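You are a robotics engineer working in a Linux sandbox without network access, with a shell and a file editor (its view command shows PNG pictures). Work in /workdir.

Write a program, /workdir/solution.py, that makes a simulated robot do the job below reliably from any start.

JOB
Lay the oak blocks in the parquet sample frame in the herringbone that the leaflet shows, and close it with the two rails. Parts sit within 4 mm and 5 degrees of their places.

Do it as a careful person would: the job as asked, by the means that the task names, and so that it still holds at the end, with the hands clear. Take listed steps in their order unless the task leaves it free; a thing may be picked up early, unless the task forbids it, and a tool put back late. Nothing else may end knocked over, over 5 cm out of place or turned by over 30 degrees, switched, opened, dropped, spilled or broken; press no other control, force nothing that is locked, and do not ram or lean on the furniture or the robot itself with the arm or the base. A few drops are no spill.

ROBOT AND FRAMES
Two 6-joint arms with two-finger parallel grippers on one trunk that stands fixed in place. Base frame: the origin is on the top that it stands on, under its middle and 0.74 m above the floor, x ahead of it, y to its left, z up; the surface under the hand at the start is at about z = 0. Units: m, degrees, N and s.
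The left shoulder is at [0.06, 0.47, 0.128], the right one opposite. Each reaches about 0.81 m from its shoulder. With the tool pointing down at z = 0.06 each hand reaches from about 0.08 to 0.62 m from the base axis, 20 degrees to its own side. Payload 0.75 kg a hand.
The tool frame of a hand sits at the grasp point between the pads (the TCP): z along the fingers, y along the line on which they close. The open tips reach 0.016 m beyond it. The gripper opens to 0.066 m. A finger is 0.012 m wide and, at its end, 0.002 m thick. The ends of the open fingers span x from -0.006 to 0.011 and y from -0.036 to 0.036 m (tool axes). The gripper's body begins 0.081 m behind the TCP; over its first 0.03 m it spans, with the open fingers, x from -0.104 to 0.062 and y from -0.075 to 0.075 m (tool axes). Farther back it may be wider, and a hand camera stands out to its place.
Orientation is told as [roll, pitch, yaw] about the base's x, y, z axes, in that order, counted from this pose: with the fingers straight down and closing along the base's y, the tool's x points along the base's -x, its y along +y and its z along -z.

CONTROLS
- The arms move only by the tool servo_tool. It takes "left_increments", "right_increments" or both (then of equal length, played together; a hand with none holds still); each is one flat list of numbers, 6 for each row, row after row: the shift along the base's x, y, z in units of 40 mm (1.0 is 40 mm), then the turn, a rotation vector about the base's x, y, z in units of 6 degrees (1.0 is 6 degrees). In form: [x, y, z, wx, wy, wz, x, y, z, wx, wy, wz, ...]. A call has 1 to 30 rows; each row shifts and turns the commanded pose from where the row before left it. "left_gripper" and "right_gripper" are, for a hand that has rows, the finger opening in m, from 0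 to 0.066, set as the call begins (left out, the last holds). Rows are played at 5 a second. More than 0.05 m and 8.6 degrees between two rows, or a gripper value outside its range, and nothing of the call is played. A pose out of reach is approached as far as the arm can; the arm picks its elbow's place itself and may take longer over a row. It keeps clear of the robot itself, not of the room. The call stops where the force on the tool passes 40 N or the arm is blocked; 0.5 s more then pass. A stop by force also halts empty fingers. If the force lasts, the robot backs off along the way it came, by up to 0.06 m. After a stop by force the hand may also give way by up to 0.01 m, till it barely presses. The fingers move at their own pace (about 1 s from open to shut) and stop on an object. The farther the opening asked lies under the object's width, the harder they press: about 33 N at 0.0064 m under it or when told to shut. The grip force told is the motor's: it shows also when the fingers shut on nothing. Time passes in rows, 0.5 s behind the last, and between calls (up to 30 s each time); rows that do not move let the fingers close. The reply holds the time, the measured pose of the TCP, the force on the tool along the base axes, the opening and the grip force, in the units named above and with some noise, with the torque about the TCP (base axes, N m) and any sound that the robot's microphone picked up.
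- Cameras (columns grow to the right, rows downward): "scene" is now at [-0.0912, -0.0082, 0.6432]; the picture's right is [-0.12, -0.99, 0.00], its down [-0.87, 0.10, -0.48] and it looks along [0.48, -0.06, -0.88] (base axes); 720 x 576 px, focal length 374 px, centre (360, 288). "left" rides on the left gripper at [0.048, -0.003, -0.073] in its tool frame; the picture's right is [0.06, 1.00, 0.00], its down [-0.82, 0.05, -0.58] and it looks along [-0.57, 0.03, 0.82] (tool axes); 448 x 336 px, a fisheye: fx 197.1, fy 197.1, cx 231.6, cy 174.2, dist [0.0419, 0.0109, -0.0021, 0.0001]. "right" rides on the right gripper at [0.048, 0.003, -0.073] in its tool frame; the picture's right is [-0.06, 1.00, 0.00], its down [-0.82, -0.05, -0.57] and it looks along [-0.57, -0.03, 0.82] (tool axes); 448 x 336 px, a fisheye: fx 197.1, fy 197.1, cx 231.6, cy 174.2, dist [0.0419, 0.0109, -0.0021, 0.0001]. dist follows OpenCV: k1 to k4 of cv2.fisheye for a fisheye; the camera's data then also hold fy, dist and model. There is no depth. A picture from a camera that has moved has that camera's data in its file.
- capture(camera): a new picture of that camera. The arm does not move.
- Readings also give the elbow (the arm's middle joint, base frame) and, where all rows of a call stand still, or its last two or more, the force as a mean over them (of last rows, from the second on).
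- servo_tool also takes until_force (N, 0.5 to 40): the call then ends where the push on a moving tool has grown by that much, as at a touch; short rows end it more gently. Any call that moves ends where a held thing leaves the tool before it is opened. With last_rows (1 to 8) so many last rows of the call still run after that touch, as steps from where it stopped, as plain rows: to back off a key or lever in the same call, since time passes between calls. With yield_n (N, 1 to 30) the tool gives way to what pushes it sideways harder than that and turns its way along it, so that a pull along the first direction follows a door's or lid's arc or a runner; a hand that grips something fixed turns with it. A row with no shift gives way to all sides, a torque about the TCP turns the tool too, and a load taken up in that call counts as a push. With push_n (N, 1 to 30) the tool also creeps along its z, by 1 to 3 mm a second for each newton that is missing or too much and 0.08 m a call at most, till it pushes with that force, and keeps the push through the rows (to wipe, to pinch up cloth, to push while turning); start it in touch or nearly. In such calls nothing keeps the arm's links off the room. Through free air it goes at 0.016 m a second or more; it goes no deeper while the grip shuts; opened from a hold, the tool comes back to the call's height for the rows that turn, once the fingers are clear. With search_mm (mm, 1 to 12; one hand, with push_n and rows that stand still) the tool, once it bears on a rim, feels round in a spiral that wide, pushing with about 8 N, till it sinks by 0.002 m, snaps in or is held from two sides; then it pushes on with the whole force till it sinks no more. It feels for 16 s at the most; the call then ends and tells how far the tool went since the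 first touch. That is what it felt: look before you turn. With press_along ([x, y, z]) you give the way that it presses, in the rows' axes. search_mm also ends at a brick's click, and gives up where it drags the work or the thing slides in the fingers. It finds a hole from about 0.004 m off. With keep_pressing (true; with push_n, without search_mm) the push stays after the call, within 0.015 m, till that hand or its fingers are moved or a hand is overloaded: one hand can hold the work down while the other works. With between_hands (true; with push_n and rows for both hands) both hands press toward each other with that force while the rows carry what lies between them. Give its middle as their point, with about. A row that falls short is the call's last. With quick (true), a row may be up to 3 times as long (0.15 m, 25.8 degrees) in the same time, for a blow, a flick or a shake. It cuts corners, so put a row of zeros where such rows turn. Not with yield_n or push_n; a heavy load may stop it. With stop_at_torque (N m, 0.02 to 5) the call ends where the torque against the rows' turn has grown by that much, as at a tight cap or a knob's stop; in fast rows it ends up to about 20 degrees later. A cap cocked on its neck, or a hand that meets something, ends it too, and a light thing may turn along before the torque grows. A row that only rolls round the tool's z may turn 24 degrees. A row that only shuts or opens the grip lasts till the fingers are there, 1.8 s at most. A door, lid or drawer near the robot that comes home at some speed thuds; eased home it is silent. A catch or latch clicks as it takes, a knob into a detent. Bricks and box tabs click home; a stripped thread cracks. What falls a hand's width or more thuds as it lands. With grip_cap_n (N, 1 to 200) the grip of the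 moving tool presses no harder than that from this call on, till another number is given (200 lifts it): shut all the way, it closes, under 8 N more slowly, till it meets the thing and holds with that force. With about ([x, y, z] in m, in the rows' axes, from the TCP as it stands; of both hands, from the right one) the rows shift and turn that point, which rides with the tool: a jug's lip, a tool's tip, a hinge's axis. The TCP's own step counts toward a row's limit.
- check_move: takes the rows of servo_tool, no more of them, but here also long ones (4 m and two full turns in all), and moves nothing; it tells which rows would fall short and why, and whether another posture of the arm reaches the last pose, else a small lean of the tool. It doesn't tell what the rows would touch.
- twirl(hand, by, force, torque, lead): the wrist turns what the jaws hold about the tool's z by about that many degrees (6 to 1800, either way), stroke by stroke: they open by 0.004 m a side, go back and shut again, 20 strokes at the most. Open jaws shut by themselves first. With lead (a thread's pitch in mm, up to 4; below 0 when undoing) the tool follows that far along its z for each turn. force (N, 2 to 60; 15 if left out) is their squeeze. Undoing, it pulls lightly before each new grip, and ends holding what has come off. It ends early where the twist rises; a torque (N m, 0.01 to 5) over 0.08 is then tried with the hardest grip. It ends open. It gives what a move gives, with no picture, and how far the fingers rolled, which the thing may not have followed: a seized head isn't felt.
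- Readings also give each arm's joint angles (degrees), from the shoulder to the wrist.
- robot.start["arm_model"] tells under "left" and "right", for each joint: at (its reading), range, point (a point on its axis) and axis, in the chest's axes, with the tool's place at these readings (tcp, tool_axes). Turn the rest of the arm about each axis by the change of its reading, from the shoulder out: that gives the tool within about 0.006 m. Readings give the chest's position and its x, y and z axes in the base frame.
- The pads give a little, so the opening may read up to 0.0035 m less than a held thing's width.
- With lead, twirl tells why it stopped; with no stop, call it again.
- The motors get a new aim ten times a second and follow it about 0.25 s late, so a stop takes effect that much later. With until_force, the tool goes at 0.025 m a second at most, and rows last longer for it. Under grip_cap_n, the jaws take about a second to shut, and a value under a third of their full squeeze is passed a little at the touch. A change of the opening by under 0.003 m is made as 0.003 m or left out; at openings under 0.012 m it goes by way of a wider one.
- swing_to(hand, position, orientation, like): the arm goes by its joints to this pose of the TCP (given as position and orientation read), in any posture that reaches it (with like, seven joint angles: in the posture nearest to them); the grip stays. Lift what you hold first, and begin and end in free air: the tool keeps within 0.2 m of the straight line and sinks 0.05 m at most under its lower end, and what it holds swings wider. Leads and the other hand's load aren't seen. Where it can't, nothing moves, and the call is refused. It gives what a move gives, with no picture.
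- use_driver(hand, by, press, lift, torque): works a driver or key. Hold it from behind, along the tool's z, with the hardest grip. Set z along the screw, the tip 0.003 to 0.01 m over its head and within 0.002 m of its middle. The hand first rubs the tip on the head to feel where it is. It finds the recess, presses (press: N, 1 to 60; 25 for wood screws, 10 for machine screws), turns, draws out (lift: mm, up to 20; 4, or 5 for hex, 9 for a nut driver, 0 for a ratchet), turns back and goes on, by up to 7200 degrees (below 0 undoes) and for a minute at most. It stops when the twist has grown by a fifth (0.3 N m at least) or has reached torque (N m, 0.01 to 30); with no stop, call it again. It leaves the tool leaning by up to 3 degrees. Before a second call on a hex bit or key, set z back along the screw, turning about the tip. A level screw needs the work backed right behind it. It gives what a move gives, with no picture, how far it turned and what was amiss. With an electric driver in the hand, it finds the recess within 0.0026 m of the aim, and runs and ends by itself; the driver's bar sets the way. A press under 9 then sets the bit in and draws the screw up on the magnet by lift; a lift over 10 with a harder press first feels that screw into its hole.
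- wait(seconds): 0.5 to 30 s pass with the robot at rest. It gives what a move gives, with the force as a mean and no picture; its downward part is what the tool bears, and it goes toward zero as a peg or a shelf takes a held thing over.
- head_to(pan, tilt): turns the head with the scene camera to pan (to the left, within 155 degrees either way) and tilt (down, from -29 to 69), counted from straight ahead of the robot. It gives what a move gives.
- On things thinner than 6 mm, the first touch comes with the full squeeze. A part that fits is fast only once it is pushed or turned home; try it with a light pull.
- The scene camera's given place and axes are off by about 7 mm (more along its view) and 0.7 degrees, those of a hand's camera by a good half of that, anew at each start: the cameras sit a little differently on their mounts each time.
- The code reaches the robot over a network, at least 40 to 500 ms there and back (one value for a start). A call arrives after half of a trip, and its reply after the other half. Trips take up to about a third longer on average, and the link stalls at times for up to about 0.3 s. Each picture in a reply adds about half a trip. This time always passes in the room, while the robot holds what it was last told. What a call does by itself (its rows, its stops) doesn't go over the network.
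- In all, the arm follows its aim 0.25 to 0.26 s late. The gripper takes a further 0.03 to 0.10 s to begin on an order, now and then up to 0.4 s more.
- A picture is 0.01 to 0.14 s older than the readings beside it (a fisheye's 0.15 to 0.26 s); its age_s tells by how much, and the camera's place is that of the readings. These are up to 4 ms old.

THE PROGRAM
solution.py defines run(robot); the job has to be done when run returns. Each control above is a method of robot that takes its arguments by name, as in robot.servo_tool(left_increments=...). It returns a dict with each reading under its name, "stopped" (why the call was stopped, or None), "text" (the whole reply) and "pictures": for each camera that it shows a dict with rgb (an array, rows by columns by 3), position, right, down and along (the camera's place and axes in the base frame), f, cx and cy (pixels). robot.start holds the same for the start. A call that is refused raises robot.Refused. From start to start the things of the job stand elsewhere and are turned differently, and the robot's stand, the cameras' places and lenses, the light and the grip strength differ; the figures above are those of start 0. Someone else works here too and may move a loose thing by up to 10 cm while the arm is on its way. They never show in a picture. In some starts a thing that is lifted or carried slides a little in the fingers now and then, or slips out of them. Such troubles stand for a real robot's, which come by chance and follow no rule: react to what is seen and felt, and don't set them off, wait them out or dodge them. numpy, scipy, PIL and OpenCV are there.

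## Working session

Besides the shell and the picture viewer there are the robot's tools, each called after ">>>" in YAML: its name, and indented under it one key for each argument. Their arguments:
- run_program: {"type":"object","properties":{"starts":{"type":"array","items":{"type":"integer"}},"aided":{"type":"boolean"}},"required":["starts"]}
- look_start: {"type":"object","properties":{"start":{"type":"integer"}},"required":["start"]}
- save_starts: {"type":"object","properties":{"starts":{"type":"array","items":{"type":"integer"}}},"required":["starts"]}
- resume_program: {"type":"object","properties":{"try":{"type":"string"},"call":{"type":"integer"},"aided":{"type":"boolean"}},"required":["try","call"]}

Start 0 reads:
time: 0.0
left_position: [0.3047, 0.1792, 0.2827]
left_orientation: [0.6, 0.6, -0.1]
left_wrist_force: [-0.4, -0.1, -0.5]
left_wrist_torque: [-0.03, 0.0, -0.01]
left_grip_width: 0.066
left_grasp_force: 0.0
left_joint angles: [49.9, 5.8, 0.0, 72.3, 0.1, 102.8, 49.7]
left_elbow: [0.1181, 0.4019, 0.42]
right_position: [0.343, -0.0809, 0.2187]
right_orientation: [-0.8, 0.6, 0.3]
right_wrist_force: [0.0, 1.0, -0.2]
right_wrist_torque: [0.02, 0.0, -0.01]
right_grip_width: 0.066
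right_grasp_force: 0.1
right_joint angles: [53.9, 26.9, 0.0, 53.6, 0.1, 100.6, 53.6]
right_elbow: [0.1709, -0.3169, 0.369]
chest position: [-0.0003, -0.0, 0.1279]
chest axes: [[1.0, 0.0004, 0.0], [-0.0004, 1.0, 0.0], [0.0, 0.0, 1.0]]
head pan, tilt: [-6.8, 61.1]
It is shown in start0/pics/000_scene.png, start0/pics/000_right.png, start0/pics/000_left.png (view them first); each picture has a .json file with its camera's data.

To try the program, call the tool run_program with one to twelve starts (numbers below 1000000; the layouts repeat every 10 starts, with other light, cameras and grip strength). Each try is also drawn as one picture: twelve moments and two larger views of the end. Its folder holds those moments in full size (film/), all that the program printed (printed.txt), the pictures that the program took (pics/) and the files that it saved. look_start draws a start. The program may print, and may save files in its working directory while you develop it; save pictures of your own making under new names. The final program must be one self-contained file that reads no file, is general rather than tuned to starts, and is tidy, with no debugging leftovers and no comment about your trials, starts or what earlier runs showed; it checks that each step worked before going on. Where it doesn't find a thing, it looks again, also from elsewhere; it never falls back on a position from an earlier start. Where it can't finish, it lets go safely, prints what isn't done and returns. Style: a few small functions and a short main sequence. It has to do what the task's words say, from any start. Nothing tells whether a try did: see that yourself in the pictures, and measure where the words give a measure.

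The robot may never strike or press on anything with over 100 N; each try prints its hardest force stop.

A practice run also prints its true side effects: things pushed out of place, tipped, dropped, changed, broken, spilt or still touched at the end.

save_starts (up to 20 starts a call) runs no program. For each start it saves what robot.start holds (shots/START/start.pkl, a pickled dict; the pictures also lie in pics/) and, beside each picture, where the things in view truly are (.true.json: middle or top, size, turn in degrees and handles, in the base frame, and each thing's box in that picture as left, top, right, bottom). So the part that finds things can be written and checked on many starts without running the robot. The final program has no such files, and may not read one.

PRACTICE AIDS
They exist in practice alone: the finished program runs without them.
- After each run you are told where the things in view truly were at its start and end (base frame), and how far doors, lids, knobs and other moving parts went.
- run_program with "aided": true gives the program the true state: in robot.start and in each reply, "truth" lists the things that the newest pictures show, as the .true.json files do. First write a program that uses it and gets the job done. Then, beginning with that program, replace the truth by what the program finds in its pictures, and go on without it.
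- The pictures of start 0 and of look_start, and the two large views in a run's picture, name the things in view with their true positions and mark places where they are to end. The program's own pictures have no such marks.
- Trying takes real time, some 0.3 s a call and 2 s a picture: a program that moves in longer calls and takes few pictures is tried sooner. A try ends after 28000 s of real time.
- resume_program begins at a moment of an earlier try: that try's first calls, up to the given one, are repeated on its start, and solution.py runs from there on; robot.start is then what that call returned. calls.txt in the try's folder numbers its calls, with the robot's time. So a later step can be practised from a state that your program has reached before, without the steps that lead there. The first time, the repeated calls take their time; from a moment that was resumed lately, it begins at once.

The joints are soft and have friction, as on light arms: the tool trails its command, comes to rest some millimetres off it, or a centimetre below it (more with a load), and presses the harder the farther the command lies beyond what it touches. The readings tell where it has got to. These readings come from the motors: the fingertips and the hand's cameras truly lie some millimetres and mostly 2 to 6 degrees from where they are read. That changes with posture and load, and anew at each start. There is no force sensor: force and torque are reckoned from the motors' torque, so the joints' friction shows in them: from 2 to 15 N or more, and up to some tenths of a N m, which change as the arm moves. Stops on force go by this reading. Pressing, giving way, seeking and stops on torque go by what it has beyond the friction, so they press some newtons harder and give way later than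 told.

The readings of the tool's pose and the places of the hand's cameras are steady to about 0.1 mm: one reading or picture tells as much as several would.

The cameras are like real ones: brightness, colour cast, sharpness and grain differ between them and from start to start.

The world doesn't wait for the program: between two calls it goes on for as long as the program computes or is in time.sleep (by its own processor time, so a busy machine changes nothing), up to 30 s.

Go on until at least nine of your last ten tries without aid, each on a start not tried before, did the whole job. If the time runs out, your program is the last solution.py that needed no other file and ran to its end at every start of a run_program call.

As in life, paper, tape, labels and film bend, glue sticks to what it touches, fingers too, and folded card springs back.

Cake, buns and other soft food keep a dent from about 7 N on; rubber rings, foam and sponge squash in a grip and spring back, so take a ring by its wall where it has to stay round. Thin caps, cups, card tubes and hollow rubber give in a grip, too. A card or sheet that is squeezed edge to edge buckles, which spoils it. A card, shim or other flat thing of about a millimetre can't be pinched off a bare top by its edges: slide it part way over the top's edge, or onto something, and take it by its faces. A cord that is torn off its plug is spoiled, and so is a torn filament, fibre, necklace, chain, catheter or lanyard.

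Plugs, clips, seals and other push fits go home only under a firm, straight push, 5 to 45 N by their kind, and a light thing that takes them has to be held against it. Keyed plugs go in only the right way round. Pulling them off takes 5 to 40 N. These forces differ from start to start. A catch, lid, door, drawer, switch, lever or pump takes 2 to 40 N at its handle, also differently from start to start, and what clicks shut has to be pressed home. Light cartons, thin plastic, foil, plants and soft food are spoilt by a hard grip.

```bash
cd /workdir; ls -laR . | head -60; cat start0/pics/*.json; nproc; free -g; python3 -c "import cv2, scipy, numpy; print(cv2.__version__, scipy.__version__, numpy.__version__)"; python3 --version
```

```text
.:
total 16
drwxr-xr-x  4 agent agent 4096 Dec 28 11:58 .
drwxr-xr-x 22 root  root  4096 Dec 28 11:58 ..
drwxr-xr-x  2 agent agent 4096 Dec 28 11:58 pics
drwxr-xr-x  3 agent agent 4096 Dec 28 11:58 start0

./pics:
total 8
drwxr-xr-x 2 agent agent 4096 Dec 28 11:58 .
drwxr-xr-x 4 agent agent 4096 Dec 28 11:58 ..

./start0:
total 12
drwxr-xr-x 3 agent agent 4096 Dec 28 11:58 .
drwxr-xr-x 4 agent agent 4096 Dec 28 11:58 ..
drwxr-xr-x 2 agent agent 4096 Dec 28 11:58 pics

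./start0/pics:
total 1008
drwxr-xr-x 2 agent agent   4096 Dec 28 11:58 .
drwxr-xr-x 3 agent agent   4096 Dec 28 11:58 ..
-rw-r--r-- 1 agent agent    271 Jan  1  1970 000_left.json
-rw-r--r-- 1 agent agent 249612 Jan  1  1970 000_left.png
-rw-r--r-- 1 agent agent    276 Jan  1  1970 000_right.json
-rw-r--r-- 1 agent agent 221556 Jan  1  1970 000_right.png
-rw-r--r-- 1 agent agent    198 Jan  1  1970 000_scene.json
-rw-r--r-- 1 agent agent 535984 Jan  1  1970 000_scene.png
{"position": [0.2584, 0.1759, 0.3553], "right": [-0.0577, 0.9983, 0.0097], "down": [0.822, 0.0419, 0.568], "along": [0.5667, 0.0407, -0.823], "f": 197.1, "cx": 231.6, "cy": 174.2, "fy": 197.1, "dist": [0.0419, 0.0109, -0.0021, 0.0001], "model": "fisheye", "age_s": 0.183}{"position": [0.2975, -0.0771, 0.2926], "right": [0.055, 0.9983, -0.0161], "down": [0.8225, -0.0363, 0.5675], "along": [0.5661, -0.0444, -0.8232], "f": 197.1, "cx": 231.6, "cy": 174.2, "fy": 197.1, "dist": [0.0419, 0.0109, -0.0021, 0.0001], "model": "fisheye", "age_s": 0.208}{"position": [-0.0912, -0.0082, 0.6432], "right": [-0.1178, -0.993, 0.0], "down": [-0.8693, 0.1031, -0.4834], "along": [0.48, -0.0569, -0.8754], "f": 374.0, "cx": 360.0, "cy": 288.0, "age_s": 0.131}2
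               total        used        free      shared  buff/cache   available
Mem:               3           0           3           0           0           3
Swap:              0           0           0
4.12.0 1.16.1 2.3.5
Python 3.13.15
```

View /workdir/start0/pics/000_scene.png

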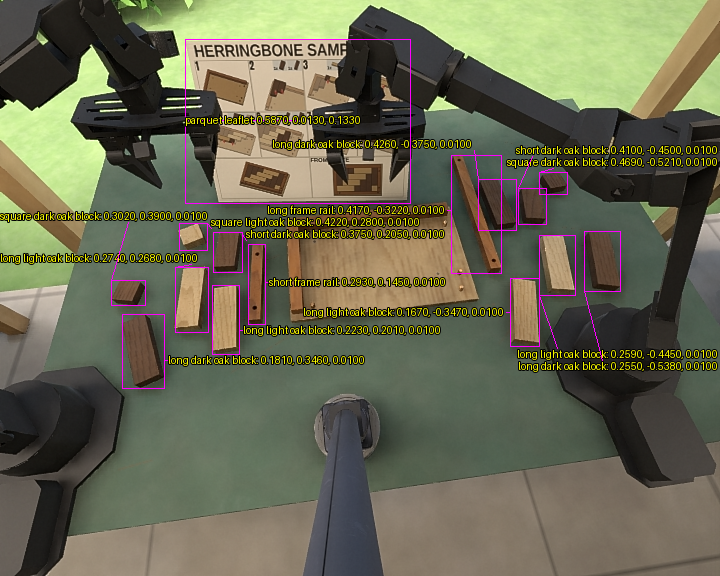

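View /workdir/start0/pics/000_right.png

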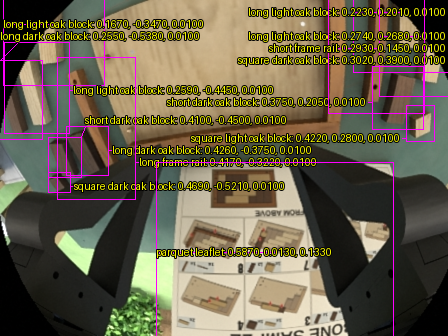

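View /workdir/start0/pics/000_left.png

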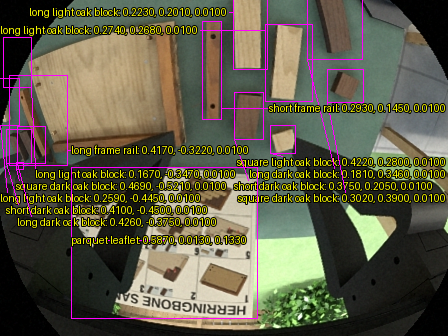

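>>> save_starts:
  starts: [0,1,2,3,4,5,6,7,8,9,10,11,12,13,14,15,16,17,18,19]

```text
shots/0: start.pkl, pics/000_scene.true.json, pics/000_right.true.json, pics/000_left.true.json
shots/1: start.pkl, pics/000_scene.true.json, pics/000_right.true.json, pics/000_left.true.json
shots/2: start.pkl, pics/000_scene.true.json, pics/000_right.true.json, pics/000_left.true.json
shots/3: start.pkl, pics/000_scene.true.json, pics/000_right.true.json, pics/000_left.true.json
shots/4: start.pkl, pics/000_scene.true.json, pics/000_right.true.json, pics/000_left.true.json
shots/5: start.pkl, pics/000_scene.true.json, pics/000_right.true.json, pics/000_left.true.json
shots/6: start.pkl, pics/000_scene.true.json, pics/000_right.true.json, pics/000_left.true.json
shots/7: start.pkl, pics/000_scene.true.json, pics/000_right.true.json, pics/000_left.true.json
shots/8: start.pkl, pics/000_scene.true.json, pics/000_right.true.json, pics/000_left.true.json
shots/9: start.pkl, pics/000_scene.true.json, pics/000_right.true.json, pics/000_left.true.json
shots/10: start.pkl, pics/000_scene.true.json, pics/000_right.true.json, pics/000_left.true.json
shots/11: start.pkl, pics/000_scene.true.json, pics/000_right.true.json, pics/000_left.true.json
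shots/12: start.pkl, pics/000_scene.true.json, pics/000_right.true.json, pics/000_left.true.json
shots/13: start.pkl, pics/000_scene.true.json, pics/000_right.true.json, pics/000_left.true.json
shots/14: start.pkl, pics/000_scene.true.json, pics/000_right.true.json, pics/000_left.true.json
shots/15: start.pkl, pics/000_scene.true.json, pics/000_right.true.json, pics/000_left.true.json
shots/16: start.pkl, pics/000_scene.true.json, pics/000_right.true.json, pics/000_left.true.json
shots/17: start.pkl, pics/000_scene.true.json, pics/000_right.true.json, pics/000_left.true.json
shots/18: start.pkl, pics/000_scene.true.json, pics/000_right.true.json, pics/000_left.true.json
shots/19: start.pkl, pics/000_scene.true.json, pics/000_right.true.json, pics/000_left.true.json
```

>>> look_start:
  start: 1

```text
time: 0.0
left_position: [0.3179, 0.3441, 0.3137]
left_orientation: [0.4, 0.6, -0.1]
left_wrist_force: [-0.2, 0.0, 0.3]
left_wrist_torque: [0.02, -0.04, 0.03]
left_grip_width: 0.0661
left_grasp_force: 0.1
left_joint angles: [26.1, -11.2, 0.0, 85.8, -0.1, 106.1, 26.0]
left_elbow: [0.06, 0.47, 0.434]
right_position: [0.3956, -0.4703, 0.2029]
right_orientation: [-0.1, 0.8, 0.0]
right_wrist_force: [0.8, -0.2, -0.5]
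right_wrist_torque: [-0.03, 0.02, 0.0]
right_grip_width: 0.0661
right_grasp_force: 0.0
right_joint angles: [0.0, -3.7, 0.0, 99.2, -0.1, 85.4, 0.0]
right_elbow: [0.0999, -0.4699, 0.4311]
chest position: [0.0001, 0.0001, 0.1281]
chest axes: [[1.0, 0.0, 0.0], [0.0, 1.0, 0.0], [0.0, 0.0, 1.0]]
head pan, tilt: [-1.4, 65.2]
pictures: runs/002_start1/pics/000_scene.png, runs/002_start1/pics/000_right.png, runs/002_start1/pics/000_left.png
```

```bash
cd /workdir; ls shots/0 shots/0/pics; cat shots/0/pics/000_scene.true.json; echo; python3 -c "
import pickle
d=pickle.load(open('shots/0/start.pkl','rb'))
for k,v in d.items():
    if k=='pictures':
        for c,p in v.items(): print(c,{a:(b if a!='rgb' else b.shape) for a,b in p.items()})
    else: print(k,':',v)
"
```

```text
shots/0:
pics
start.pkl

shots/0/pics:
000_left.json
000_left.png
000_left.true.json
000_right.json
000_right.png
000_right.true.json
000_scene.json
000_scene.png
000_scene.true.json
{"time_s": 0.0, "things": [{"name": "long light oak block", "centre": [0.223, 0.201, 0.01], "size": [0.126, 0.042, 0.02], "yaw": 2.0, "tilt": 0, "foot_top_z": [0.0, 0.02], "box": [212, 285, 239, 354]}, {"name": "long light oak block", "centre": [0.167, -0.347, 0.01], "size": [0.126, 0.042, 0.02], "yaw": -17.0, "tilt": 0, "foot_top_z": [0.0, 0.02], "box": [510, 278, 539, 346]}, {"name": "long light oak block", "centre": [0.274, 0.268, 0.01], "size": [0.126, 0.042, 0.02], "yaw": -1.0, "tilt": 0, "foot_top_z": [0.0, 0.02], "box": [175, 267, 208, 332]}, {"name": "square light oak block", "centre": [0.422, 0.28, 0.01], "size": [0.042, 0.042, 0.02], "yaw": 20.0, "tilt": 0, "foot_top_z": [0.0, 0.02], "box": [179, 223, 207, 250]}, {"name": "square dark oak block", "centre": [0.469, -0.521, 0.01], "size": [0.042, 0.042, 0.02], "yaw":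 5.0, "tilt": 0, "foot_top_z": [0.0, 0.02], "box": [539, 172, 567, 194]}, {"name": "long light oak block", "centre": [0.259, -0.445, 0.01], "size": [0.126, 0.042, 0.02], "yaw": -13.0, "tilt": 0, "foot_top_z": [0.0, 0.02], "box": [539, 235, 575, 295]}, {"name": "long dark oak block", "centre": [0.181, 0.346, 0.01], "size": [0.126, 0.042, 0.02], "yaw": 19.0, "tilt": 0, "foot_top_z": [0.0, 0.02], "box": [122, 314, 164, 388]}, {"name": "short dark oak block", "centre": [0.375, 0.205, 0.01], "size": [0.084, 0.042, 0.02], "yaw": -5.0, "tilt": 0, "foot_top_z": [0.0, 0.02], "box": [213, 232, 242, 272]}, {"name": "short dark oak block", "centre": [0.41, -0.45, 0.01], "size": [0.084, 0.042, 0.02], "yaw": -12.0, "tilt": 0, "foot_top_z": [0.0, 0.02], "box": [518, 188, 546, 224]}, {"name": "long dark oak block", "centre": [0.255, -0.538, 0.01], "size": [0.126, 0.042, 0.02], "yaw": -16.0, "tilt": 0, "foot_top_z": [0.0, 0.02], "box": [584, 231, 620, 291]}, {"name": "square dark oak block", "centre": [0.302, 0.39, 0.01], "size": [0.042, 0.042, 0.02], "yaw": -14.0, "tilt": 0, "foot_top_z": [0.0, 0.02], "box": [111, 280, 145, 305]}, {"name": "long dark oak block", "centre": [0.426, -0.375, 0.01], "size": [0.126, 0.042, 0.02], "yaw": 1.0, "tilt": 0, "foot_top_z": [0.0, 0.02], "box": [478, 179, 516, 230]}, {"name": "short frame rail", "centre": [0.293, 0.145, 0.01], "size": [0.168, 0.022, 0.02], "yaw": -2.0, "tilt": 0, "foot_top_z": [0.0, 0.02], "box": [248, 244, 265, 324]}, {"name": "long frame rail", "centre": [0.417, -0.322, 0.01], "size": [0.316, 0.022, 0.02], "yaw": -1.0, "tilt": 0, "foot_top_z": [0.0, 0.02], "box": [451, 155, 501, 273]}, {"name": "parquet leaflet", "centre": [0.587, 0.013, 0.133], "size": [0.42, 0.193, 0.265], "yaw": -97.0, "tilt": 0, "foot_top_z": [0.0, 0.265], "box":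 [185, 39, 410, 203]}]}
stopped : None
text : time: 0.0
left_position: [0.3047, 0.1792, 0.2827]
left_orientation: [0.6, 0.6, -0.1]
left_wrist_force: [-0.4, -0.1, -0.5]
left_wrist_torque: [-0.03, 0.0, -0.01]
left_grip_width: 0.066
left_grasp_force: 0.0
left_joint angles: [49.9, 5.8, 0.0, 72.3, 0.1, 102.8, 49.7]
left_elbow: [0.1181, 0.4019, 0.42]
right_position: [0.343, -0.0809, 0.2187]
right_orientation: [-0.8, 0.6, 0.3]
right_wrist_force: [0.0, 1.0, -0.2]
right_wrist_torque: [0.02, 0.0, -0.01]
right_grip_width: 0.066
right_grasp_force: 0.1
right_joint angles: [53.9, 26.9, 0.0, 53.6, 0.1, 100.6, 53.6]
right_elbow: [0.1709, -0.3169, 0.369]
chest position: [-0.0003, -0.0, 0.1279]
chest axes: [[1.0, 0.0004, 0.0], [-0.0004, 1.0, 0.0], [0.0, 0.0, 1.0]]
head pan, tilt: [-6.8, 61.1]
time : 0.0
left_position : [0.3047, 0.1792, 0.2827]
left_orientation : [0.6, 0.6, -0.1]
left_wrist_force : [-0.4, -0.1, -0.5]
left_wrist_torque : [-0.03, 0.0, -0.01]
left_grip_width : 0.066
left_grasp_force : 0.0
left_joint angles : [49.9, 5.8, 0.0, 72.3, 0.1, 102.8, 49.7]
left_elbow : [0.1181, 0.4019, 0.42]
right_position : [0.343, -0.0809, 0.2187]
right_orientation : [-0.8, 0.6, 0.3]
right_wrist_force : [0.0, 1.0, -0.2]
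right_wrist_torque : [0.02, 0.0, -0.01]
right_grip_width : 0.066
right_grasp_force : 0.1
right_joint angles : [53.9, 26.9, 0.0, 53.6, 0.1, 100.6, 53.6]
right_elbow : [0.1709, -0.3169, 0.369]
chest position : [-0.0003, -0.0, 0.1279]
chest axes : [[1.0, 0.0004, 0.0], [-0.0004, 1.0, 0.0], [0.0, 0.0, 1.0]]
head pan, tilt : [-6.8, 61.1]
scene {'position': array([-0.0912, -0.0082,  0.6432]), 'right': array([-0.1178, -0.993 ,  0.    ]), 'down': array([-0.8693,  0.1031, -0.4834]), 'along': array([ 0.48  , -0.0569, -0.8754]), 'f': 374.0, 'cx': 360.0, 'cy': 288.0, 'age_s': 0.131, 'rgb': (576, 720, 3)}
right {'position': array([ 0.2975, -0.0771,  0.2926]), 'right': array([ 0.055 ,  0.9983, -0.0161]), 'down': array([ 0.8225, -0.0363,  0.5675]), 'along': array([ 0.5661, -0.0444, -0.8232]), 'f': 197.1, 'cx': 231.6, 'cy': 174.2, 'fy': 197.1, 'dist': array([ 0.0419,  0.0109, -0.0021,  0.0001]), 'model': 'fisheye', 'age_s': 0.208, 'rgb': (336, 448, 3)}
left {'position': array([0.2584, 0.1759, 0.3553]), 'right': array([-0.0577,  0.9983,  0.0097]), 'down': array([0.822 , 0.0419, 0.568 ]), 'along': array([ 0.5667,  0.0407, -0.823 ]), 'f': 197.1, 'cx': 231.6, 'cy': 174.2, 'fy': 197.1, 'dist': array([ 0.0419,  0.0109, -0.0021,  0.0001]), 'model': 'fisheye', 'age_s': 0.183, 'rgb': (336, 448, 3)}
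arm_model : {'left': {'at': [49.86, 5.82, 0.0, 72.26, 0.09, 102.78, 49.73], 'range': [[-175.0, 175.0], [-104.0, 70.0], [0.0, 0.0], [2.0, 178.0], [-175.0, 175.0], [-105.0, 126.0], [-175.0, 175.0]], 'point': [[0.06, 0.47, -0.048], [0.06, 0.47, 0.0], [0.06, 0.47, 0.0], [0.1178, 0.4015, 0.2925], [0.2439, 0.2519, 0.3338], [0.307, 0.1771, 0.3544], [0.3059, 0.1782, 0.2497]], 'axis': [[0.0, 0.0, -1.0], [0.7645, 0.6446, 0.0], [0.0, 0.0, 0.0], [0.7645, 0.6446, 0.0], [-0.6307, 0.748, -0.2066], [0.7647, 0.6444, -0.0015], [0.0108, -0.0106, 0.9999]], 'slides': [False, False, False, False, False, False, False], 'tcp': [0.3049, 0.1792, 0.1547], 'tool_axes': [[-0.9999, 0.0018, 0.0101], [0.0019, 0.9999, 0.0105], [-0.01, 0.0106, -0.9999]]}, 'right': {'at': [53.94, 26.87, 0.0, 53.59, 0.07, 100.58, 53.61], 'range': [[-175.0, 175.0], [-104.0, 70.0], [0.0, 0.0], [2.0, 178.0], [-175.0, 175.0], [-105.0, 126.0], [-175.0, 175.0]], 'point': [[0.06, -0.47, -0.048], [0.06, -0.47, 0.0], [0.06, -0.47, 0.0], [0.1711, -0.3175, 0.2407], [0.2872, -0.158, 0.2739], [0.3452, -0.0783, 0.2905], [0.344, -0.0798, 0.1857]], 'axis': [[0.0, 0.0, 1.0], [-0.8084, 0.5887, 0.0], [0.0, 0.0, 0.0], [-0.8084, 0.5887, 0.0], [0.5805, 0.7972, 0.1658], [-0.8085, 0.5885, 0.0012], [-0.0116, -0.014, -0.9998]], 'slides': [False, False, False, False, False, False, False], 'tcp': [0.343, -0.0811, 0.0908], 'tool_axes': [[-0.9999, -0.005, 0.0109], [-0.0052, 0.9999, -0.0139], [-0.0108, -0.014, -0.9998]]}}
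```

View /workdir/runs/002_start1/pics/000_scene.png

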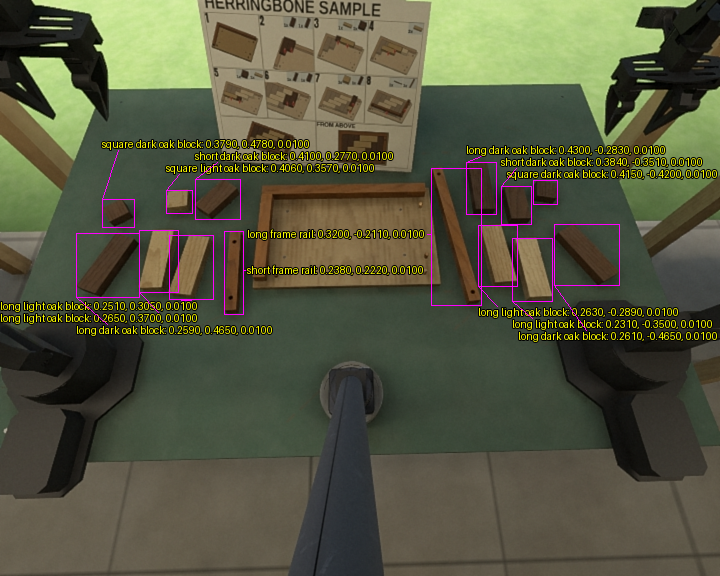

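```bash
cd /workdir; mkdir -p tmp; cat > tmp/mont.py <<'E'
import cv2, numpy as np
ims=[cv2.imread(f'shots/{i}/pics/000_scene.png') for i in range(10)]
for k in range(0,10,4):
    s=ims[k:k+4]
    while len(s)<4: s.append(np.zeros_like(ims[0]))
    cv2.imwrite(f'tmp/m{k}.png',np.vstack([np.hstack(s[:2]),np.hstack(s[2:])]))
im=ims[1][0:180,190:440]
cv2.imwrite('tmp/leaf.png',cv2.resize(im,None,fx=5,fy=5,interpolation=cv2.INTER_CUBIC))
E
python3 tmp/mont.py
```

```text
(no output)
```

View /workdir/tmp/m0.png

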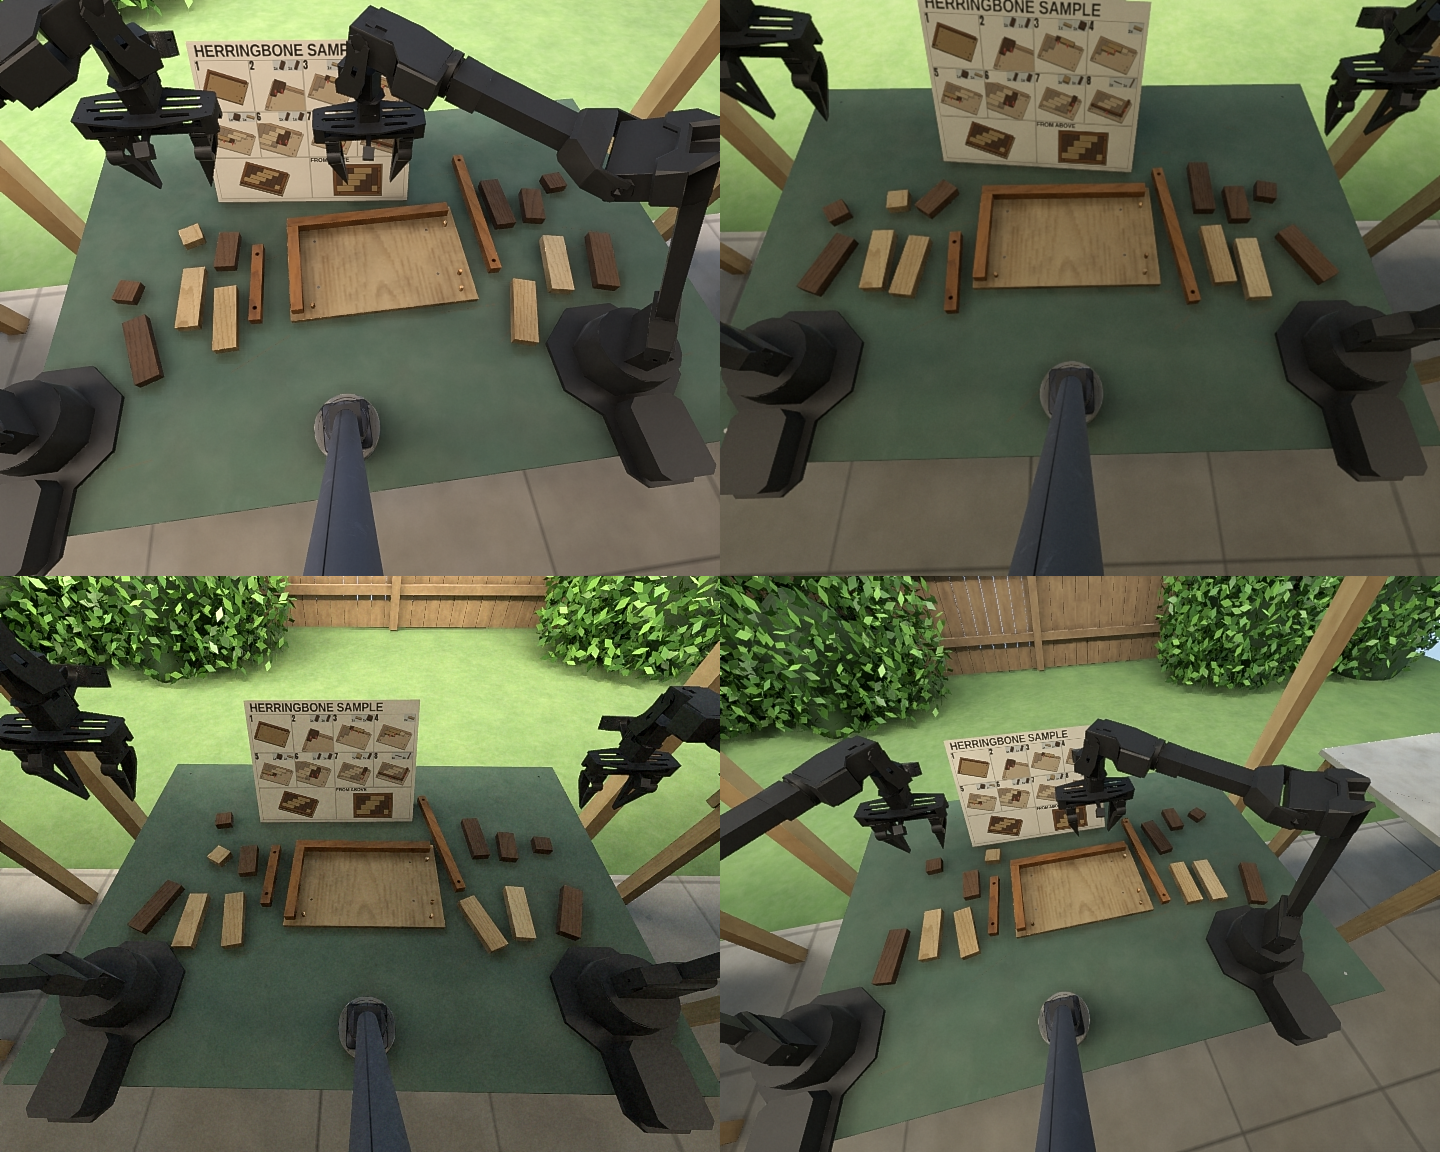

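View /workdir/tmp/m4.png

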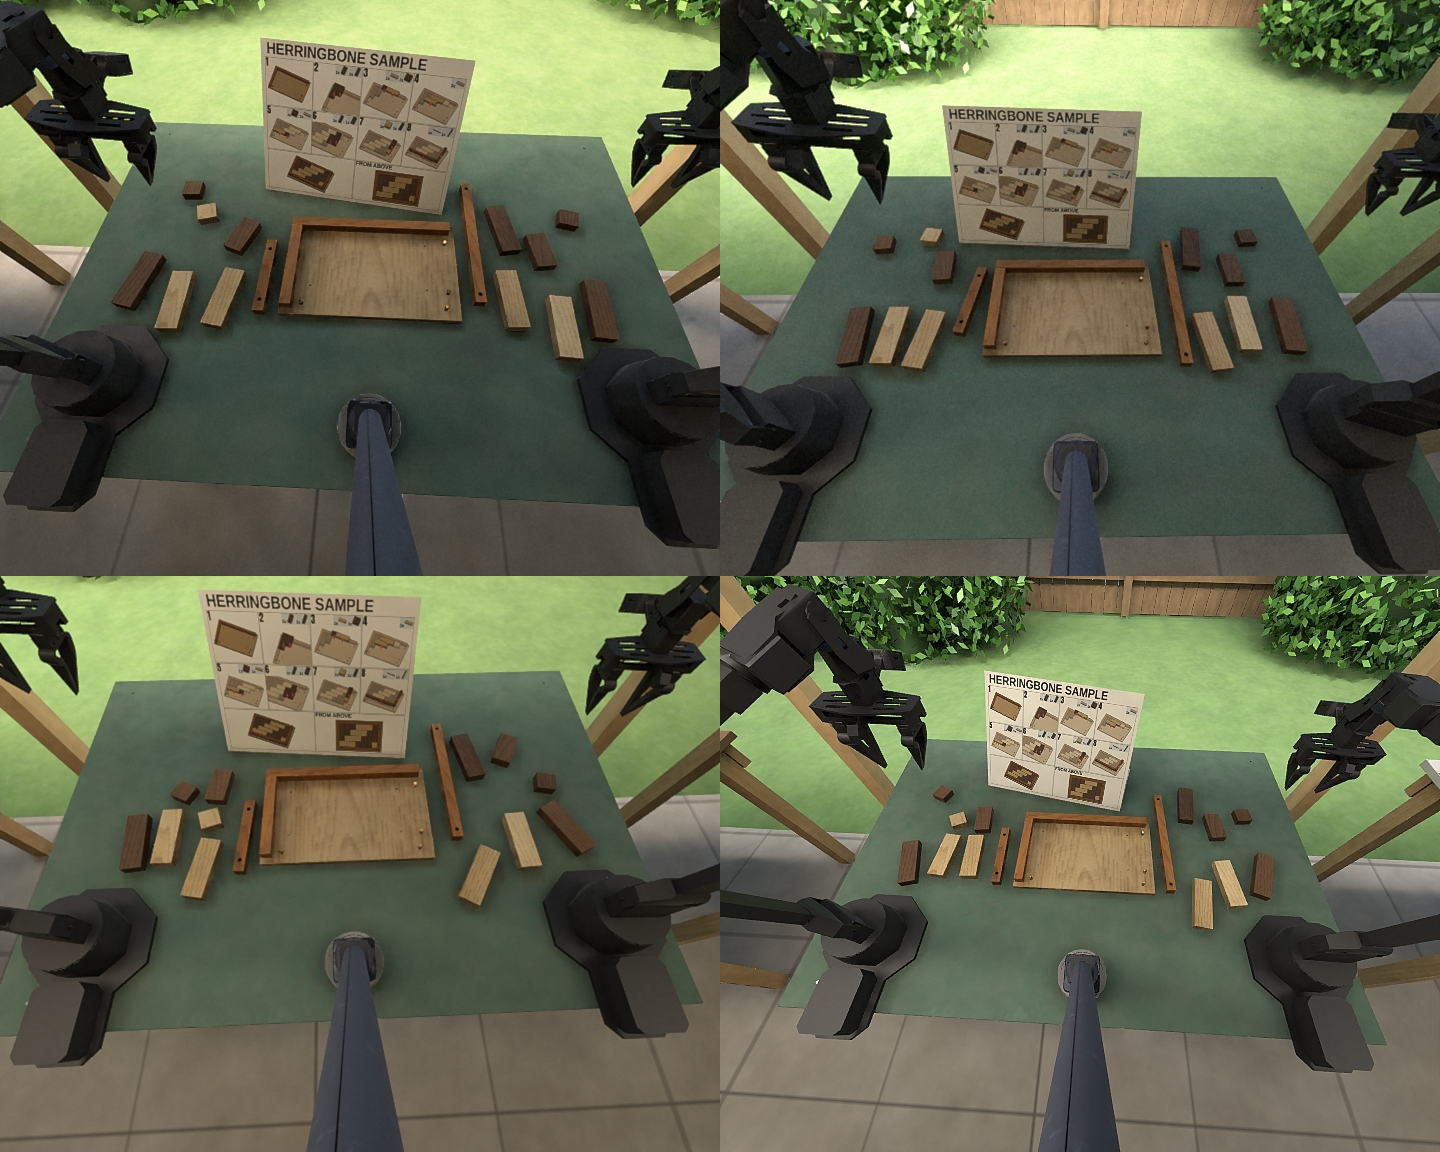

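View /workdir/tmp/m8.png

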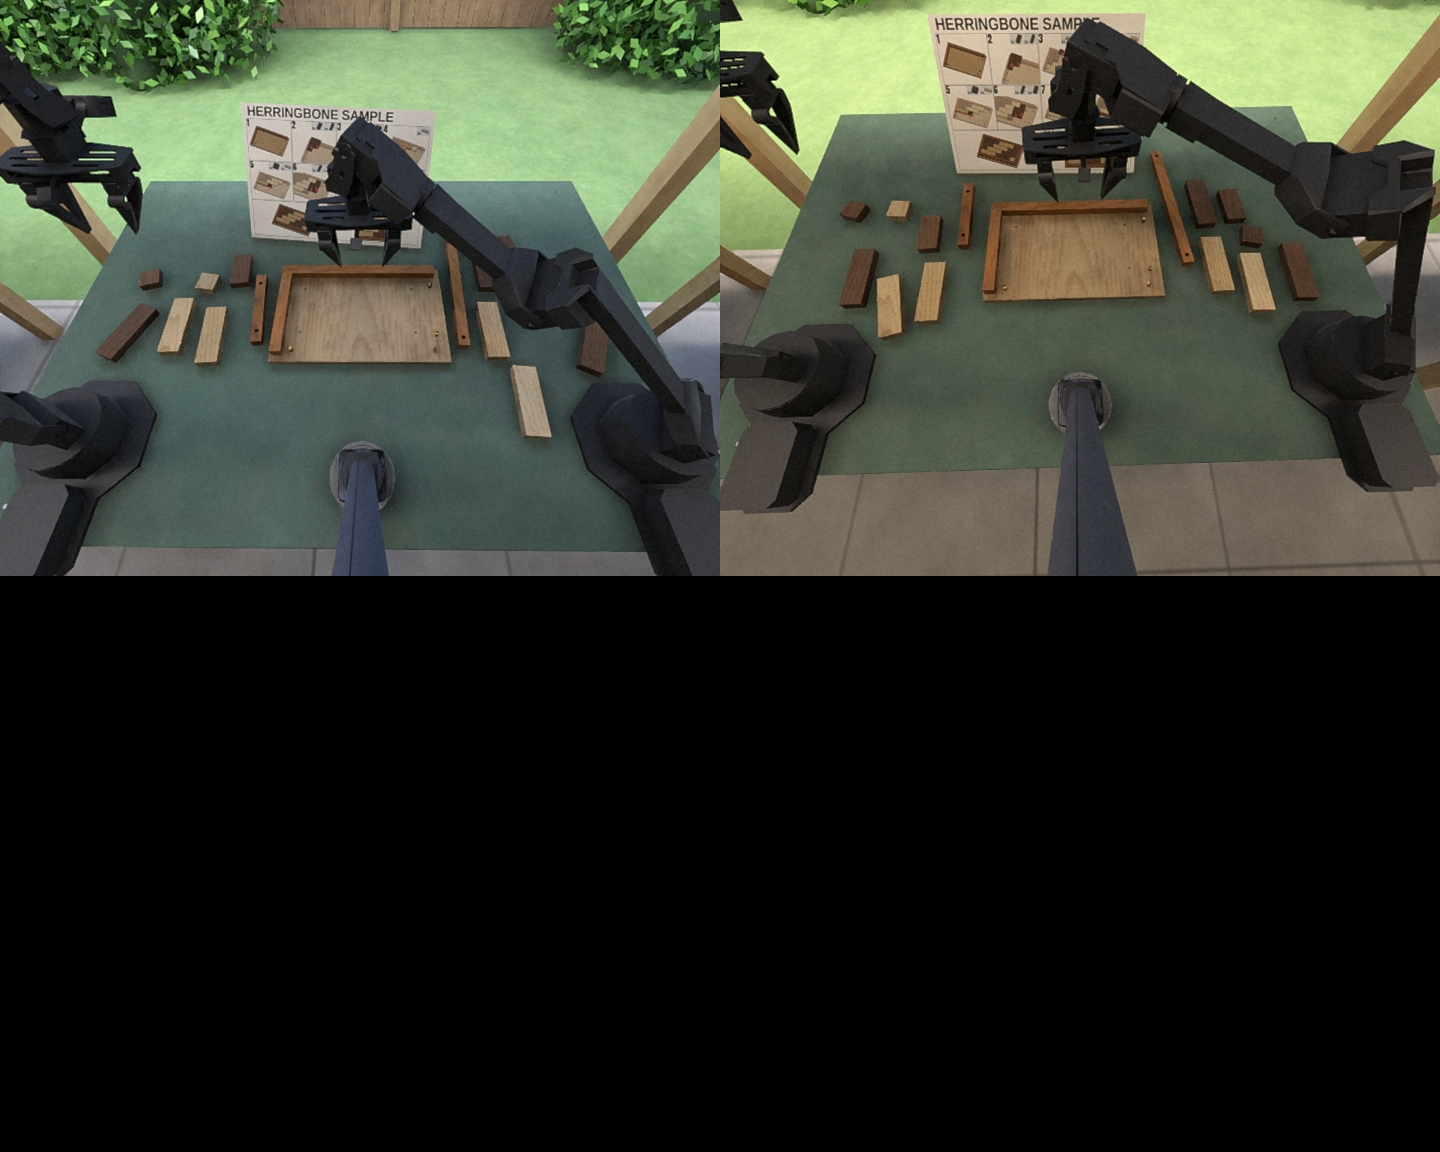

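View /workdir/tmp/leaf.png

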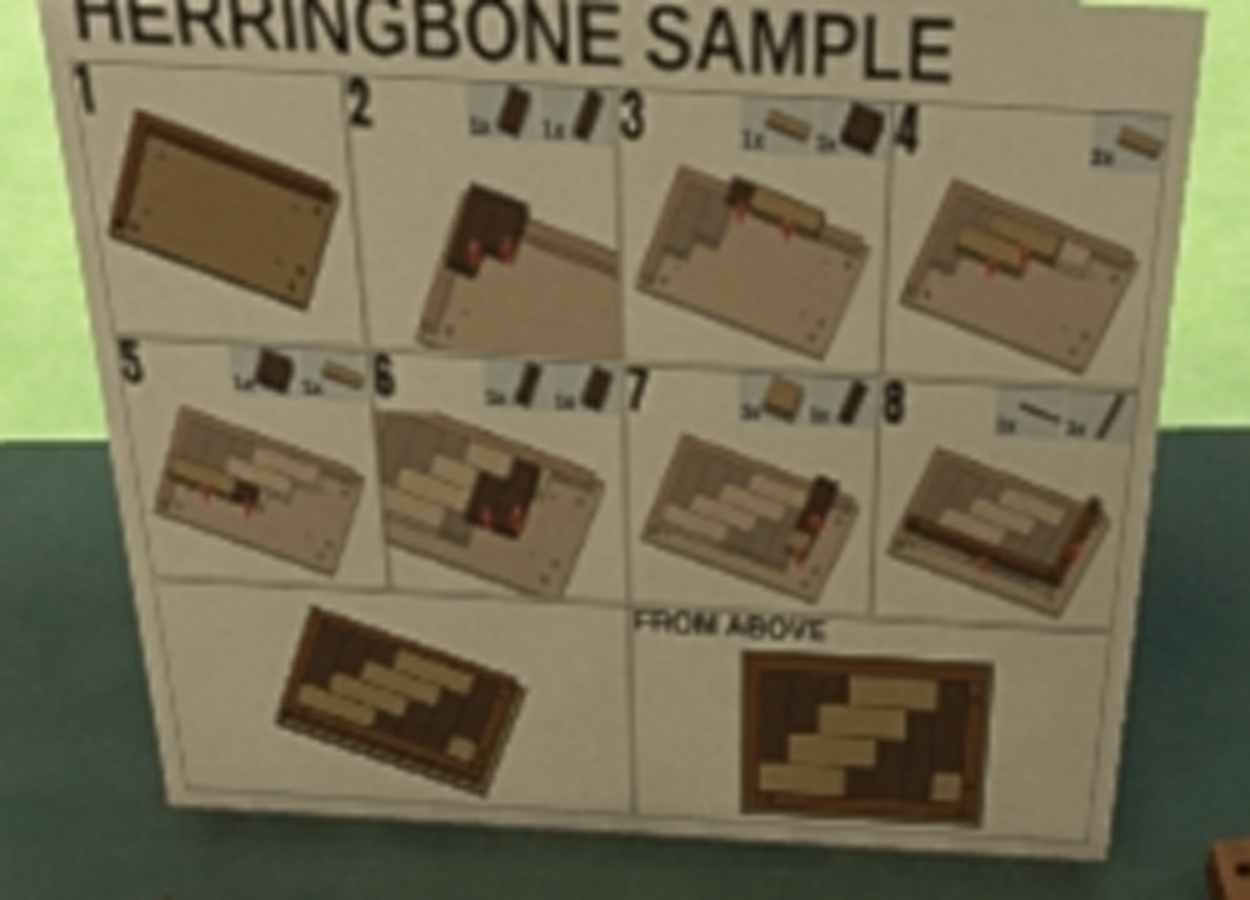

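```bash
cd /workdir
cat > solution.py <<'E'
import numpy as np, pickle, os, sys, time
from scipy.spatial.transform import Rotation as Rot
R0=np.diag([-1.,1,-1])
def ori(o): return Rot.from_euler('xyz',o,degrees=True).as_matrix()@R0
LOG=[]
class Arm:
    def __init__(s,robot,name):
        s.r=robot;s.n=name;s.last=robot.start
        s.p=np.array(robot.start[name+'_position']);s.R=ori(robot.start[name+'_orientation'])
    def go(s,p,o,step=0.03,hold=2,**kw):
        p=np.array(p,float);R=ori(o)
        w=Rot.from_matrix(R@s.R.T).as_rotvec(degrees=True);d=p-s.p
        n=int(max(1,np.ceil(np.linalg.norm(d)/step),np.ceil(np.linalg.norm(w)/7)))
        rows=[np.r_[d/n/0.04,w/n/6]]*n+[np.zeros(6)]*hold
        for i in range(0,len(rows),30):
            r=s.r.servo_tool(**{s.n+'_increments':[float(x) for x in np.ravel(rows[i:i+30])]},**kw)
        s.p=p;s.R=R;s.last=r
        print(s.n,'cmd',p,o,'got',r[s.n+'_position'],r[s.n+'_orientation'],'F',r[s.n+'_wrist_force'],r['stopped'],r['time'],list(r['pictures']))
        LOG.append((s.n,p,o,r))
        return r
def run(robot):
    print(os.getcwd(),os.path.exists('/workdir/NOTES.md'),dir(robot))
    print(robot.start.get('truth'))
    L=Arm(robot,'left');Rr=Arm(robot,'right')
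    r=L.go([0.3,0.35,0.25],[0,0,0]);print(r['text']);print(r.keys())
    r=robot.head_to(pan=0,tilt=55);print(r['text']);LOG.append(('head',0,0,r))
    for p,o in [([0.40,-0.05,0.2],[0,-45,0]),([0.42,0.08,0.17],[0,-45,0]),([0.42,-0.08,0.17],[0,-45,0]),([0.42,-0.0,0.10],[0,-45,0]),([0.36,0.0,0.15],[0,0,0]),([0.33,0,0.08],[0,0,0]),([0.24,-0.13,0.05],[0,0,0]),([0.22,-0.13,0.04],[0,0,0]),([0.36,-0.13,0.05],[0,0,0]),([0.36,0.13,0.05],[0,0,0]),([0.22,0.13,0.05],[0,0,0]),([0.18,0.222,0.05],[0,0,0])]:
        Rr.go(p,o)
        r=robot.capture(camera='right');LOG.append(('cap',p,o,r))
    print(r['text'])
    pickle.dump(LOG,open('log.pkl','wb'))
E
```

```text
(no output)
```

>>> run_program:
  starts: [1]
  aided: true

```text
start 1: the program ran to its end; ended at 33 s after 26 calls; force stops 0; side effects: none; picture: runs/003_start1/film.png
truly, at the start (base frame, m): long light oak block middle [0.251, 0.305, 0.01], turned -8.0 degrees; long light oak block middle [0.263, -0.289, 0.01], turned 3.0 degrees; long light oak block middle [0.265, 0.37, 0.01], turned 0.0 degrees; square light oak block middle [0.406, 0.357, 0.01], turned 6.0 degrees; square dark oak block middle [0.415, -0.42, 0.01], turned -13.0 degrees; long light oak block middle [0.231, -0.35, 0.01], turned 1.0 degrees; long dark oak block middle [0.259, 0.465, 0.01], turned -21.0 degrees; short dark oak block middle [0.41, 0.277, 0.01], turned -37.0 degrees; short dark oak block middle [0.384, -0.351, 0.01], turned 0.0 degrees; long dark oak block middle [0.261, -0.465, 0.01], turned 28.0 degrees; square dark oak block middle [0.379, 0.478, 0.01], turned 34.0 degrees; long dark oak block middle [0.43, -0.283, 0.01], turned -1.0 degrees; short frame rail middle [0.238, 0.222, 0.01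], turned 3.0 degrees; long frame rail middle [0.32, -0.211, 0.01], turned 6.0 degrees
truly, at the end (base frame, m): long light oak block middle [0.251, 0.305, 0.01], turned -8.0 degrees; long light oak block middle [0.263, -0.289, 0.01], turned 3.0 degrees; long light oak block middle [0.265, 0.37, 0.01], turned 0.0 degrees; square light oak block middle [0.406, 0.357, 0.01], turned 6.0 degrees; square dark oak block middle [0.415, -0.42, 0.01], turned -13.0 degrees; long light oak block middle [0.231, -0.35, 0.01], turned 1.0 degrees; long dark oak block middle [0.259, 0.465, 0.01], turned -21.0 degrees; short dark oak block middle [0.41, 0.277, 0.01], turned -37.0 degrees; short dark oak block middle [0.384, -0.351, 0.01], turned 0.0 degrees; long dark oak block middle [0.261, -0.465, 0.01], turned 28.0 degrees; square dark oak block middle [0.379, 0.478, 0.01], turned 34.0 degrees; long dark oak block middle [0.43, -0.283, 0.01], turned -1.0 degrees; short frame rail middle [0.238, 0.222, 0.01], turned 3.0 degrees; long frame rail middle [0.32, -0.211, 0.01], turned 6.0 degrees; parquet leaflet middle [0.596, 0.061, 0.133], turned -96.0 degrees
lbow', 'right_position', 'right_orientation', 'right_wrist_force', 'right_mean force', 'right_wrist_torque', 'right_grip_width', 'right_grasp_force', 'right_joint angles', 'right_elbow', "left joints allow a turn about the tool's z of", 'chest position', 'chest axes', 'head pan, tilt', 'truth', 'pictures'])
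time: 3.0
left_position: [0.2999, 0.3515, 0.2495]
left_orientation: [0.1, 0.4, 0.0]
left_wrist_force: [6.3, -4.0, 4.8]
left_wrist_torque: [0.2, 0.2, 0.03]
left_grip_width: 0.0661
left_grasp_force: 0.0
left_joint angles: [26.2, -16.9, 0.0, 103.8, 0.1, 93.6, 26.1]
left_elbow: [0.0329, 0.4831, 0.4321]
right_position: [0.3955, -0.4703, 0.2028]
right_orientation: [-0.1, 0.8, 0.0]
right_wrist_force: [1.3, -0.2, 1.6]
right_wrist_torque: [0.02, 0.19, -0.01]
right_grip_width: 0.0661
right_grasp_force: 0.0
right_joint angles: [0.0, -3.7, 0.0, 99.2, -0.1, 85.4, 0.0]
right_elbow: [0.0999, -0.4699, 0.4311]
chest position: [0.0001, 0.0001, 0.1281]
chest axes: [[1.0, 0.0, 0.0], [0.0, 1.0, 0.0], [0.0, 0.0, 1.0]]
head pan, tilt: [0.0, 55.0]
right cmd [ 0.4  -0.05  0.2 ] [0, -45, 0] got [0.3992, -0.0516, 0.1948] [-0.9, -45.1, 0.8] F [-6.0, -13.1, -3.4] None 7.1 []
right cmd [0.42 0.08 0.17] [0, -45, 0] got [0.4179, 0.0636, 0.1682] [-1.3, -45.4, 0.9] F [-5.1, -11.7, -1.1] None 9.4 []
right cmd [ 0.42 -0.08  0.17] [0, -45, 0] got [0.4174, -0.0956, 0.1614] [-1.9, -44.6, 1.2] F [7.7, 14.3, -0.2] None 12.1 []
right cmd [ 0.42 -0.    0.1 ] [0, -45, 0] got [0.4151, -0.0199, 0.0987] [-1.1, -45.0, 0.8] F [-6.6, -14.0, 0.4] None 14.4 []
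right cmd [0.36 0.   0.15] [0, 0, 0] got [0.3581, -0.017, 0.1498] [-0.9, -0.3, 0.1] F [-10.6, -14.5, -4.9] None 17.2 []
right cmd [0.33 0.   0.08] [0, 0, 0] got [0.3276, -0.0204, 0.0694] [-2.0, 0.3, 0.2] F [11.2, 18.7, 0.2] None 19.3 []
right cmd [ 0.24 -0.13  0.05] [0, 0, 0] got [0.2384, -0.1488, 0.0509] [-1.4, -0.1, 0.2] F [6.0, 9.9, -1.8] None 21.9 []
right cmd [ 0.22 -0.13  0.04] [0, 0, 0] got [0.2179, -0.1502, 0.0413] [-1.4, -0.2, 0.2] F [4.9, 10.9, -1.4] None 23.6 []
right cmd [ 0.36 -0.13  0.05] [0, 0, 0] got [0.3568, -0.1483, 0.0525] [-0.7, -0.2, 0.0] F [-7.6, -9.2, -0.8] None 26.0 []
right cmd [0.36 0.13 0.05] [0, 0, 0] got [0.3573, 0.0405, 0.0482] [-1.0, -0.3, 0.1] F [-6.2, -11.6, 0.7] None 28.6 []
right cmd [0.22 0.13 0.05] [0, 0, 0] got [0.2159, 0.0397, 0.0375] [-2.1, -0.2, 0.3] F [6.4, 21.9, -1.8] None 31.0 []
right cmd [0.18  0.222 0.05 ] [0, 0, 0] got [0.1897, 0.1055, 0.0488] [-1.1, -0.6, 0.1] F [-3.3, -11.2, 0.5] None 32.7 []
taken
```

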